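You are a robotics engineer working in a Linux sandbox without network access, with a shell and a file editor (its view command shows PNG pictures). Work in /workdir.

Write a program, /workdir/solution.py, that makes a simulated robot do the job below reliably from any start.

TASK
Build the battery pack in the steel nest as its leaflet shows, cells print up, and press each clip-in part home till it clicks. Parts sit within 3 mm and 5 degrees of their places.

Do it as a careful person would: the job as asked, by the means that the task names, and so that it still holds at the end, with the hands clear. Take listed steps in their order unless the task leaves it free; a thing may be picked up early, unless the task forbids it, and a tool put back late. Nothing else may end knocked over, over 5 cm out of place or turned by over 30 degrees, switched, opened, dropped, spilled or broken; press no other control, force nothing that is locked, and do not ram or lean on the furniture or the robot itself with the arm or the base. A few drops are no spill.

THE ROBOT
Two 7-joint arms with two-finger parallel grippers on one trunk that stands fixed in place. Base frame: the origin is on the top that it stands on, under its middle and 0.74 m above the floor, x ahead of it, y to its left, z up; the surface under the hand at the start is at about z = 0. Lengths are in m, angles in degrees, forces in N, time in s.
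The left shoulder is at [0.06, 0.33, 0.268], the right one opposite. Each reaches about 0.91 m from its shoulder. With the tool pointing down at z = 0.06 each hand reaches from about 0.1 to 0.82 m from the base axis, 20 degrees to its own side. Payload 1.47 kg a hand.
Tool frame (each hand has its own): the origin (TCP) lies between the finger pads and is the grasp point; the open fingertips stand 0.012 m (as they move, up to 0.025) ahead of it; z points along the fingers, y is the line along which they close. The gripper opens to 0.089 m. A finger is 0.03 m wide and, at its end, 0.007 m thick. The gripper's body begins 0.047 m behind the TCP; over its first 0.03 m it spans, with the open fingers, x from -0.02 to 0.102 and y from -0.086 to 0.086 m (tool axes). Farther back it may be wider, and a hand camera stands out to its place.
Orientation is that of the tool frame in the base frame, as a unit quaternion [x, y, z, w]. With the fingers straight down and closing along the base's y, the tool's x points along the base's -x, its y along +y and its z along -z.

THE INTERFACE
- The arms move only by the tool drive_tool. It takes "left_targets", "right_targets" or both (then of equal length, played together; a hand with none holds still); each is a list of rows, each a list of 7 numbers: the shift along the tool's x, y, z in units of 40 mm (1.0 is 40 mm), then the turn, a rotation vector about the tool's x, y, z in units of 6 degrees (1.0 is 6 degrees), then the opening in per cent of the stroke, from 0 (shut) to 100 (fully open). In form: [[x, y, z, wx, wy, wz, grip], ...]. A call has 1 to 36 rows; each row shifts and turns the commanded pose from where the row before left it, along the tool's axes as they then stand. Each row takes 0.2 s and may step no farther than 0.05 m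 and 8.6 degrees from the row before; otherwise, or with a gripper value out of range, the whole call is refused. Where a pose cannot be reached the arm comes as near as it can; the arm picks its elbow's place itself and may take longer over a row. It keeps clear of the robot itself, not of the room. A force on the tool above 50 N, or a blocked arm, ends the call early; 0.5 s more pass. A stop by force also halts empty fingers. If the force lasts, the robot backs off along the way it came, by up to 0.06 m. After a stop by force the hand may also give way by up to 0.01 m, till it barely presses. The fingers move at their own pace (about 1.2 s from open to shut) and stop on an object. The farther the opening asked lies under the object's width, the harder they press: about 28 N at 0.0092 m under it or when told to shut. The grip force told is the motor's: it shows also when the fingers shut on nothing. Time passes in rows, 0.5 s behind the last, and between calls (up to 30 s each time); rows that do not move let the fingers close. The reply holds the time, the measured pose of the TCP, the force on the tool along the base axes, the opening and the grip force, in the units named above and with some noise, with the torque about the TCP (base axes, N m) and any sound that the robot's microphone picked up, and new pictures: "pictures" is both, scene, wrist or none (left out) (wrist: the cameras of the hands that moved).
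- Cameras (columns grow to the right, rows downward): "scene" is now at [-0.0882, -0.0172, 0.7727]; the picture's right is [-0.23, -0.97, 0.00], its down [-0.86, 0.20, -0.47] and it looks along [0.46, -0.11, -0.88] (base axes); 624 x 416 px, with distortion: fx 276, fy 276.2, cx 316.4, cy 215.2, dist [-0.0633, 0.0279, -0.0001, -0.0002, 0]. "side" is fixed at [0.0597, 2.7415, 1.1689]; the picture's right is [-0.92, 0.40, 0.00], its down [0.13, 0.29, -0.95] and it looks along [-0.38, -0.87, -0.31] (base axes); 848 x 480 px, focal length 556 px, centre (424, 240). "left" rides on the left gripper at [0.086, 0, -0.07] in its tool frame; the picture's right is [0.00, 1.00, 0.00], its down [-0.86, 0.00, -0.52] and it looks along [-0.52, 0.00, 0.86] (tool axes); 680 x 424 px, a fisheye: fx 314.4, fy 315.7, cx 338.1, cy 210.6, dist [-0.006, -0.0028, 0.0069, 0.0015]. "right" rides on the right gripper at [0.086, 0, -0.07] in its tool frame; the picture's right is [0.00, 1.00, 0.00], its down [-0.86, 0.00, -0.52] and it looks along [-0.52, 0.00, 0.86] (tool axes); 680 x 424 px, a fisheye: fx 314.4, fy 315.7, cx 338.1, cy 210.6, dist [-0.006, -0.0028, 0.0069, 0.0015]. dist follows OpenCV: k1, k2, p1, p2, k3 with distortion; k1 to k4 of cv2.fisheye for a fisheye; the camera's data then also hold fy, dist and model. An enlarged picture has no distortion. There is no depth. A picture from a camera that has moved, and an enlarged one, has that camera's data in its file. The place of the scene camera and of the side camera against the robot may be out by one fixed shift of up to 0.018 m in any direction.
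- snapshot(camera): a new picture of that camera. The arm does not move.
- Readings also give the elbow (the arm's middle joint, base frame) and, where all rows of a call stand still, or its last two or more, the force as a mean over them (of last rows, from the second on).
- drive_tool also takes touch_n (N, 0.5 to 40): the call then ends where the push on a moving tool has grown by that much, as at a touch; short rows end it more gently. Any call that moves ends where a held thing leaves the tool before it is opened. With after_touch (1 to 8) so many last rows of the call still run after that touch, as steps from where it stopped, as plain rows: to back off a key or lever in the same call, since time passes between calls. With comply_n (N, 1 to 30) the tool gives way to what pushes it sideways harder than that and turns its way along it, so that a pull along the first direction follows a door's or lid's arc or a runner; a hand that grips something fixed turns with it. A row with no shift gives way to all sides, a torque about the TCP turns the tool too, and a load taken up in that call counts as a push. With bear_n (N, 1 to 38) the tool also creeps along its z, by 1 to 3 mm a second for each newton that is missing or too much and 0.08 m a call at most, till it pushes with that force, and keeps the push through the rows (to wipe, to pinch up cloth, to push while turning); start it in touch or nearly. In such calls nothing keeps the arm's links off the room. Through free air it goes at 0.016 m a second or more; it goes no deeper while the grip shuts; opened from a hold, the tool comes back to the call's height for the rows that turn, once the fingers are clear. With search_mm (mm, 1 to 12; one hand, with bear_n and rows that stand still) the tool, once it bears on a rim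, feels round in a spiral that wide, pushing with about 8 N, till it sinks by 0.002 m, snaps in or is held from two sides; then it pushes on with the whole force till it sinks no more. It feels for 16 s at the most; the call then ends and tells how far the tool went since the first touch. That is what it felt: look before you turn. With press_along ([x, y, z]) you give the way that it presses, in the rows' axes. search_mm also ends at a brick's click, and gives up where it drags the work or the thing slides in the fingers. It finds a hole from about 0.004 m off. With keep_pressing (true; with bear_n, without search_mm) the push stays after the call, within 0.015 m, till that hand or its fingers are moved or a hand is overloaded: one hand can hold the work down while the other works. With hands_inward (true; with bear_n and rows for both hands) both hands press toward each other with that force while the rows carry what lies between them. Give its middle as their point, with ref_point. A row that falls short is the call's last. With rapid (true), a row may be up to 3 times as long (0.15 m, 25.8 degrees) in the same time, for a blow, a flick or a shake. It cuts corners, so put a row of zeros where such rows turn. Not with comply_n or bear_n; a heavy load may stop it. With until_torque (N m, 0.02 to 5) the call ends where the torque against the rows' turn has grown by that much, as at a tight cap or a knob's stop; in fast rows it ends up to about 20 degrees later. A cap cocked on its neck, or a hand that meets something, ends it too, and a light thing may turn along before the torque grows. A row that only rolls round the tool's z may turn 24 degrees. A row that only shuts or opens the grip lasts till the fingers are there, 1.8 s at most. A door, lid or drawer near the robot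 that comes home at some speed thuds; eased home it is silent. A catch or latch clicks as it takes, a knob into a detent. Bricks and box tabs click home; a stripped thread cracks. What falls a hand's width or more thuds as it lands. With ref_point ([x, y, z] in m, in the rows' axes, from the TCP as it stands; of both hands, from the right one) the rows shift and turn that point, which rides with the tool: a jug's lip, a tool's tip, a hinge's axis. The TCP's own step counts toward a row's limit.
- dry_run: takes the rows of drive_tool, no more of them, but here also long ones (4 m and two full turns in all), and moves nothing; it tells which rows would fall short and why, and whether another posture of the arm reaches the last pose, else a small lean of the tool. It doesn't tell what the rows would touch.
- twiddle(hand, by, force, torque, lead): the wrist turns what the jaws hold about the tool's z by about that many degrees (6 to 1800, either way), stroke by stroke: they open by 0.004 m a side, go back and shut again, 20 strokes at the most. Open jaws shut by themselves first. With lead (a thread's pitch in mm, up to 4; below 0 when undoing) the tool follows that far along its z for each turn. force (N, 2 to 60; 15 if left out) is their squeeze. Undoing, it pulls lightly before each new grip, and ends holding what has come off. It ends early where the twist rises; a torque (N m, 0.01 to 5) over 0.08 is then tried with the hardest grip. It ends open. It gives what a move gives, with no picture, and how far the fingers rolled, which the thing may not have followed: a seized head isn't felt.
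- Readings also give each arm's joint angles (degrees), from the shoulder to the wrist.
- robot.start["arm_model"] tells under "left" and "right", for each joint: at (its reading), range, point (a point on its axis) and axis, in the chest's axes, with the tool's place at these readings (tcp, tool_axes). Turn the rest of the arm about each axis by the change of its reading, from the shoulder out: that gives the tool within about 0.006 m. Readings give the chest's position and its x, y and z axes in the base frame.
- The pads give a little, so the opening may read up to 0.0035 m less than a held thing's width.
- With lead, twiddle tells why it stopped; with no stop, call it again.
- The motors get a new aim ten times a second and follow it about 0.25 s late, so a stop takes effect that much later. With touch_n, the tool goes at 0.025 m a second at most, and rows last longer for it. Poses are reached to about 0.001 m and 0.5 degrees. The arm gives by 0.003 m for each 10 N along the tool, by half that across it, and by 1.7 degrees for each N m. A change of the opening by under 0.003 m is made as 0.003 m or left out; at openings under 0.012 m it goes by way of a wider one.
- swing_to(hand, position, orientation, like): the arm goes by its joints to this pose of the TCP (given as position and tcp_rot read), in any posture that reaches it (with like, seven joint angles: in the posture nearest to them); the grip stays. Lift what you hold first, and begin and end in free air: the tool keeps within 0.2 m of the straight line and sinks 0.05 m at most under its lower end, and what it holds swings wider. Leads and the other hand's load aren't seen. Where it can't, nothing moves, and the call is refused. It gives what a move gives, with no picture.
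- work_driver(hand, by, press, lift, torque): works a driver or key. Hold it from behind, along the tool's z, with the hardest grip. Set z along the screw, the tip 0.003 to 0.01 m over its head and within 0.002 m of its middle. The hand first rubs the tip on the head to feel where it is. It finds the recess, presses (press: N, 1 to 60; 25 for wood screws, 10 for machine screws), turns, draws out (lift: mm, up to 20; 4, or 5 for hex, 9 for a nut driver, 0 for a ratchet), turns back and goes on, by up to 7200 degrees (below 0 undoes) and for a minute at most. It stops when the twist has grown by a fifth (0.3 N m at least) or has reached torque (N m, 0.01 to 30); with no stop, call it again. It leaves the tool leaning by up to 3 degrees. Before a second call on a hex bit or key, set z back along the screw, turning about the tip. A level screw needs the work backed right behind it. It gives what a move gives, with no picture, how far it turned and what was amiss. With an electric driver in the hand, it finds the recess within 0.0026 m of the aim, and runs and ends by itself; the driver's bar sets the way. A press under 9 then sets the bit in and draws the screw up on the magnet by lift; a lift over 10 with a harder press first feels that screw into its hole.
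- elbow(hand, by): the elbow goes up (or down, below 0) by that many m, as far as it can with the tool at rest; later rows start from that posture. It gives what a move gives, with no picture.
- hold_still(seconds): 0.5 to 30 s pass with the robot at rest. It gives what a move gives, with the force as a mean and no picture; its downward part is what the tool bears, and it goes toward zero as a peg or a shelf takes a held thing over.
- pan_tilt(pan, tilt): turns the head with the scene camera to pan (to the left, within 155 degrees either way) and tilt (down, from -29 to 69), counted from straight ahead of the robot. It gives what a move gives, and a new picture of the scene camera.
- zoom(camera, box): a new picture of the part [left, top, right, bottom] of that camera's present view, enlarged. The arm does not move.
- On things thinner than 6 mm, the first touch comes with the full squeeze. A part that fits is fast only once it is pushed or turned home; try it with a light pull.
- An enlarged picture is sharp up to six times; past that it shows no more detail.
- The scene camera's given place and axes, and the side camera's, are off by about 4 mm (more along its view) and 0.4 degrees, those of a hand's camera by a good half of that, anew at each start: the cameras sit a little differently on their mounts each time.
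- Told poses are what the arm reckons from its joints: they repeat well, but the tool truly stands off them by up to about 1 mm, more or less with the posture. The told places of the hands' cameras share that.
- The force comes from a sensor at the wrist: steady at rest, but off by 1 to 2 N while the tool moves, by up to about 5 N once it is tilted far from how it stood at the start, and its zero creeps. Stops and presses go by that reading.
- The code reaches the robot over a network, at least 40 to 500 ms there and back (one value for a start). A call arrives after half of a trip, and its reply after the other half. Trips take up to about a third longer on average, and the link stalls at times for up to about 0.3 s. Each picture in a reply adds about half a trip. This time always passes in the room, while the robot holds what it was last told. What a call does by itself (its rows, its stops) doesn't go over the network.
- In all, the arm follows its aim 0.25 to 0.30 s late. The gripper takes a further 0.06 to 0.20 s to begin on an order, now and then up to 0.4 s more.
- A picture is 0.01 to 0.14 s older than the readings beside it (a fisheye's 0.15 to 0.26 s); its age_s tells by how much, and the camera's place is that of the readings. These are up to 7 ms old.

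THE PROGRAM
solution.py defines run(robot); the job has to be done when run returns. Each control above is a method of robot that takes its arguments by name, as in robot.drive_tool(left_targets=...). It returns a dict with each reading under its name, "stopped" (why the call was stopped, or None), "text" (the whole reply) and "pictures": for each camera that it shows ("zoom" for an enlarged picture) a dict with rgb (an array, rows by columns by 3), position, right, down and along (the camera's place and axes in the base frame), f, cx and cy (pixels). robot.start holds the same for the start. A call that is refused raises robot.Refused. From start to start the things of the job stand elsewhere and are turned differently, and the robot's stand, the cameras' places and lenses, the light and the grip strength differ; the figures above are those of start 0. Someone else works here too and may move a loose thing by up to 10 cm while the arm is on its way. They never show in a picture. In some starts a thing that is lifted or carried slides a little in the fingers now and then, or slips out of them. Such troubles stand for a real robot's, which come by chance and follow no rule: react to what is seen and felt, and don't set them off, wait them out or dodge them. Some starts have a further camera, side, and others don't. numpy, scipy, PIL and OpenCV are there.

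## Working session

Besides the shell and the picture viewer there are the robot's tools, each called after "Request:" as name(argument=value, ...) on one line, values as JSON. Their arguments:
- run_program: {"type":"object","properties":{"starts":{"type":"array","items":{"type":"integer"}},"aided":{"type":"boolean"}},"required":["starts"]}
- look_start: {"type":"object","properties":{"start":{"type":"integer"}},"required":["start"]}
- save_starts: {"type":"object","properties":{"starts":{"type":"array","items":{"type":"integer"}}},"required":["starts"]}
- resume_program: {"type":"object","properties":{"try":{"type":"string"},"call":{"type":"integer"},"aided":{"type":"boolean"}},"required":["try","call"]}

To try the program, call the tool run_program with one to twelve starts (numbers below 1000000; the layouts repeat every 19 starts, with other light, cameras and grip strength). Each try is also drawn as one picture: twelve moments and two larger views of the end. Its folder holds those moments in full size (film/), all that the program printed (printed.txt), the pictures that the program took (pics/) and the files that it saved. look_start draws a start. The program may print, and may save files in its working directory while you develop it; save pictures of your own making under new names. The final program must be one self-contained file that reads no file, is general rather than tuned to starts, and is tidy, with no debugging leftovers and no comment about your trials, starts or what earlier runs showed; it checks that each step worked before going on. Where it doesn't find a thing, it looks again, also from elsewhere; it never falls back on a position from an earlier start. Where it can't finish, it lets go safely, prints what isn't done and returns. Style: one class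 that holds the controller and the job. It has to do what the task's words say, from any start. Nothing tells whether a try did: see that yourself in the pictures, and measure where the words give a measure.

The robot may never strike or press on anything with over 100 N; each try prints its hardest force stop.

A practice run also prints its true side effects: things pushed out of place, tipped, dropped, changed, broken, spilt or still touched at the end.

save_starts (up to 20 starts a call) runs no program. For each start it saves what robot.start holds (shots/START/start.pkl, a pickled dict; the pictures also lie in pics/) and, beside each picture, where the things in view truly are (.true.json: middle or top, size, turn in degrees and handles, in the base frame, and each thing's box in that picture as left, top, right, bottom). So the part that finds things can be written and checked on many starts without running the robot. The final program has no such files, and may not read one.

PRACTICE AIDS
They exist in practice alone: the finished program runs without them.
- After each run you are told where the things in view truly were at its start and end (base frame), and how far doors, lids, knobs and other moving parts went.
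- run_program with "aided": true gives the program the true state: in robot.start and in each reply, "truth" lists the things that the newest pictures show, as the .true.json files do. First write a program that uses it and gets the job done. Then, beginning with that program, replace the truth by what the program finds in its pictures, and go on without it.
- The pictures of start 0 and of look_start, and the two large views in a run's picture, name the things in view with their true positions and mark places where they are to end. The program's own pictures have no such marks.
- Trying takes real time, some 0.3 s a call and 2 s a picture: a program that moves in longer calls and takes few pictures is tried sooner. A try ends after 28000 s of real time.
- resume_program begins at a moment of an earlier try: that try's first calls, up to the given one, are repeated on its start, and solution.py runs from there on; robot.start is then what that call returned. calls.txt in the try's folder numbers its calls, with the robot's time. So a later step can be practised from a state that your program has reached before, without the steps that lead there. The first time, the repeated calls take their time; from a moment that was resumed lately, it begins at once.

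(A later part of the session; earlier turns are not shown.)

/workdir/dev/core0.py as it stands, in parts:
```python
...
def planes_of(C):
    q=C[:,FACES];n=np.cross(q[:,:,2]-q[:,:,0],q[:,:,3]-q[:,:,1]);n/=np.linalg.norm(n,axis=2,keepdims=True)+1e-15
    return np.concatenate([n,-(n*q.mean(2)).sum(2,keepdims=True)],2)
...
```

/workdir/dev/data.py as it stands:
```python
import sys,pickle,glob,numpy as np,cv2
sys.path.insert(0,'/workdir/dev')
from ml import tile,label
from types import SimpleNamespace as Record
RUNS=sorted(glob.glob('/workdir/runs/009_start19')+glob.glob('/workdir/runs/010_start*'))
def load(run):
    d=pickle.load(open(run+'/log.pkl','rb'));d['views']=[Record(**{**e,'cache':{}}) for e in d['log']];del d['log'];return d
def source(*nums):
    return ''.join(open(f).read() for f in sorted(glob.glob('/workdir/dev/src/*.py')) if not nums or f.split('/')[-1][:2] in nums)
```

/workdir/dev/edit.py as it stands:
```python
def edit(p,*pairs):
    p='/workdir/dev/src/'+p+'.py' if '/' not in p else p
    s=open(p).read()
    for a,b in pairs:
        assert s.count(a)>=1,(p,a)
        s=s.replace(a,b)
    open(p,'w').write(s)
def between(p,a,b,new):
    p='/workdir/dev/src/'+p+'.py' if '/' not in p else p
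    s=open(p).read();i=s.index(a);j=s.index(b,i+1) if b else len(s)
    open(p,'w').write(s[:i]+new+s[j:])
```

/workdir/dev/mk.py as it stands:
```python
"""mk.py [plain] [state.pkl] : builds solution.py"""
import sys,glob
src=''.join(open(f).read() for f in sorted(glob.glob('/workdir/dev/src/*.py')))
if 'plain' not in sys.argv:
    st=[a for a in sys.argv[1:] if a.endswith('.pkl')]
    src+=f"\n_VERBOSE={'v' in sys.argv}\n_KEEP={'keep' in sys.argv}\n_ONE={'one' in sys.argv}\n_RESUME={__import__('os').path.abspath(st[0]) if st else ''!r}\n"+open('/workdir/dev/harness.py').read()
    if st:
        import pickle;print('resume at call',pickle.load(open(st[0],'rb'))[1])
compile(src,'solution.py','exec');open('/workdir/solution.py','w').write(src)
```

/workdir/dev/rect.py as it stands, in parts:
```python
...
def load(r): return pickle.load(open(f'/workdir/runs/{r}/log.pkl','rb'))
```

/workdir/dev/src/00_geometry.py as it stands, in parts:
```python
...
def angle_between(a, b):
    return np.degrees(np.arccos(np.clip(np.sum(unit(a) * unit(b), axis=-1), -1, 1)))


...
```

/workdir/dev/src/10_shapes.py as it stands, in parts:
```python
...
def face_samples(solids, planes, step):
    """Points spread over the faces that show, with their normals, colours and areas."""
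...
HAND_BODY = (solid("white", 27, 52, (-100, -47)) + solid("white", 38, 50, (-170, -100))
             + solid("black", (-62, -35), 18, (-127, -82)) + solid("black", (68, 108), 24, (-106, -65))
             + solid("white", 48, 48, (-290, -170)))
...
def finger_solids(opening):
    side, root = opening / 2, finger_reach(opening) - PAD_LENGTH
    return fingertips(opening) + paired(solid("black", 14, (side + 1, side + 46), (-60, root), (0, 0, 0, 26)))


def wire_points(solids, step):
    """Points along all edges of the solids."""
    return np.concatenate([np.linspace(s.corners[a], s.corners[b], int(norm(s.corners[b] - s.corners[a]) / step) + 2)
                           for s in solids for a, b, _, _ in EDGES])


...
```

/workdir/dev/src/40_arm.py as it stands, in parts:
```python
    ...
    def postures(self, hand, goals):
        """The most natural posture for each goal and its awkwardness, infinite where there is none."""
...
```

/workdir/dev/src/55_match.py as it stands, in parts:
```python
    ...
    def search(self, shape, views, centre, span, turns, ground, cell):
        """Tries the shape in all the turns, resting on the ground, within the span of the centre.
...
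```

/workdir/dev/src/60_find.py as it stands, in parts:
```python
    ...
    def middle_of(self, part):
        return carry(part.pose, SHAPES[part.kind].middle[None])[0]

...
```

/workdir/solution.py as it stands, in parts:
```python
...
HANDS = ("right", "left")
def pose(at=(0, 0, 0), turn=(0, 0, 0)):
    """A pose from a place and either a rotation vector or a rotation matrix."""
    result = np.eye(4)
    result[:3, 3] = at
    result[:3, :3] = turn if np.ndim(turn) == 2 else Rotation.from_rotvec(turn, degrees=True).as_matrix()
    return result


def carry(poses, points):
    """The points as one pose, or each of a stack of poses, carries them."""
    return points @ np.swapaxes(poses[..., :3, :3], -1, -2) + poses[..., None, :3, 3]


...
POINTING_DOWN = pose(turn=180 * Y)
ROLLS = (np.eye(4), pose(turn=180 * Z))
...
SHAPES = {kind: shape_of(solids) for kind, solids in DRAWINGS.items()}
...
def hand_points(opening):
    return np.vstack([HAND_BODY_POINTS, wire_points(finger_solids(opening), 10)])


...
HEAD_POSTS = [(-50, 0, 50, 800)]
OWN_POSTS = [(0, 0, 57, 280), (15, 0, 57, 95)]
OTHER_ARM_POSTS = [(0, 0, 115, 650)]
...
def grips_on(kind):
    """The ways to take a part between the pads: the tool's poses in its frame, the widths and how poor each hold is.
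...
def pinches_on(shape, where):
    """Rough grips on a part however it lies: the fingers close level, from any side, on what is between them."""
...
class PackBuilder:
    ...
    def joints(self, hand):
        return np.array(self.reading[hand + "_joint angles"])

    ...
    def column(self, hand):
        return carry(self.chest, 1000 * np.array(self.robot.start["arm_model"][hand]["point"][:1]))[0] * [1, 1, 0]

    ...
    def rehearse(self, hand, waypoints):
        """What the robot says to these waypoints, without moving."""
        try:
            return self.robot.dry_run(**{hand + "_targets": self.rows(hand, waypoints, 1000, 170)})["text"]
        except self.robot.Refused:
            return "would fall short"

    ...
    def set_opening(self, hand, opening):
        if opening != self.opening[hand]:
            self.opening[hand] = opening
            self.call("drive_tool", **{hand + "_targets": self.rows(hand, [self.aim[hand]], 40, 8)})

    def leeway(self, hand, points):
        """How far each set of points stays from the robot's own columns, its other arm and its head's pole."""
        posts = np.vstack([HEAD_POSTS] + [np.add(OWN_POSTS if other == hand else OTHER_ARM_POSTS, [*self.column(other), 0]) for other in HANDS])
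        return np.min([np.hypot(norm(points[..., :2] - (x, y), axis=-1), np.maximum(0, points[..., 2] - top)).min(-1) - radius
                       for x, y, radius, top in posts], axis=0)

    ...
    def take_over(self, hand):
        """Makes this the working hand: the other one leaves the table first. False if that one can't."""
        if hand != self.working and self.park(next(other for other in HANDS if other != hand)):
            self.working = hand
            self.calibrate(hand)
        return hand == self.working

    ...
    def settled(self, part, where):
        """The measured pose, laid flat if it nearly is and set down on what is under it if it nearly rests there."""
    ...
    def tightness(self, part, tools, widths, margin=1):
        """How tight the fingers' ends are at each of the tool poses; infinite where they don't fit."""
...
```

```bash
cd /workdir/runs; awk '/SEAT/{f=1} f' 027_start59/log.txt | sed -e 's/^ *//' -e 's/  */ /g' -e 's/\[ /[/g' | head -40 | cut -c1-170
```

```text
best_plan(fuse) -> right SEAT cost3.2 w19.0 lean10/10 tip[-11.2 0. 14.8]
pick(fuse) @646 t983
#647 drive {} p[325.1 -355.2 103.5] F[0.1 -0.2 -0.1] gap25.6 g0 
fit pick o009 e0.91 c0.99 ev0.53 st0 [250. 25.7 0.8]r[-0. -0.1 -0. ] d[0.2 -0.6 0.1]
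#655 drive {'touch_n': 2.5} p[295.4 -323.5 45.3] F[0.2 -0.2 -0.3] gap25.6 g0 
#657 drive {} p[295.3 -323.4 45.4] F[0.1 -0.3 -0.4] gap18.9 g16 
DRV#658 from[295.2 -323. 45.7] to[295.1 -322.9 78.2] err[0. -0.4 0.2] rot[-0.1 0. -0. ] n4 F[0.3 -0.2 -0.2]
fit <genexpr> o010 e0.82 c1.00 ev0.52 st1 [250.6 25.7 32.8]r[-0.4 0.7 -0.2] d[-0.1 -0.1 -0.4]
<measure_load -> True [-14.4 -0.1 37.7]r[-0. 171.4 -0.3]
bring([.]) @660 t1007
DRV#662 from[295.1 -323. 78.3] to[269.9 -110.3 117.2] err[0.1 0.1 -0.3] rot[-0.1 0.1 0.1] n1 F[0.1 -0.5 0.1]
fit sight o011 e0.79 c0.74 ev1.79 st0 [1.1 1.1 14.9]r[-0. 0. 0.] d[1.1 -1.1 -0.1]
fit <genexpr> o012 e0.85 c0.99 ev0.57 st0 [38.9 0.3 71.1]r[0.1 0.3 -0.1] d[-0. 0.1 0.1]
<measure_load -> True [-14.3 -0.1 37.6]r[0.2 171.5 -0.4]
DRV#667 from[270. -110.2 116.9] to[271.2 -111.5 117. ] err[-0.3 0.1 0. ] rot[-0.2 -0.2 0.1] n2 F[0. -0.3 0.2]
DRV#668 from[271. -111.4 117. ] to[271.2 -111.5 117. ] err[-0.4 0.1 -0.1] rot[-0.2 -0.2 0.1] n3 F[0. -0.3 0.1]
#669 drive {'touch_n': 11} p[270.8 -111.8 79.5] F[-0.4 0. 0.5] gap18.9 g16 TOUCH 
DRV#669 from[271.1 -111.4 117. ] to[271.2 -111.5 73.8] err[-0.4 -0.3 5.7] rot[-0.1 -0.3 0.1] n1 F[-0.4 0. 0.5]
feel(right) -> 4.67
inspect(fuse) @671 t1036
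fit inspect o013 e0.81 c0.99 ev0.68 st1 [0. 0. 0.]r[-0. -0. 0.] d[0. -0. 0.]
fit inspect o014 e0.73 c0.81 ev0.48 st8 [39.6 0.6 35.1]r[0.4 -2.1 -0.1] d[0.6 -0.6 5.5]
<inspect -> None [0.6 0.6 5.5]r[0.4 -2.1 -0.1] off0.9,5.6
press(fuse) @680 t1047
#684 drive {'touch_n': 3.0} p[269.5 -110. 85.5] F[0.4 0.2 0.3] gap0.0 g21 TOUCH 
feel(right) -> 8.62
#685 drive {} p[269.8 -109.5 85.3] F[-0.8 -0.7 4.5] gap0.0 g22 
#686 drive {} p[270. -109. 84.7] F[-0.9 -0.5 8.2] gap0.0 g22 
#687 drive {} p[270.5 -109. 84.2] F[-1.3 -0.2 11.9] gap0.0 g22 
#688 drive {} p[270.4 -108.9 84.1] F[-0.9 -0.7 14.5] gap0.0 g22 
#689 drive {} p[269.4 -109.1 83. ] F[-0.8 -0.9 17.9] gap0.0 g22 
#690 drive {} p[269.6 -110.4 79.9] F[-1.3 0. 15.1] gap0.0 g22 ['heard: snap']
inspect(fuse) @692 t1080
fit inspect o015 e0.79 c0.99 ev0.67 st1 [0. -0. 0.]r[-0. -0. 0.] d[-0. -0. 0.]
fit inspect o016 e0.73 c0.84 ev0.41 st0 [39.5 0.7 30.2]r[0.6 -0.8 -0.4] d[0.7 -0.5 0.6]
<inspect -> None [0.5 0.7 0.6]r[0.6 -0.8 -0.4] off0.9,0.7
<install -> True
park(right) -> True
```

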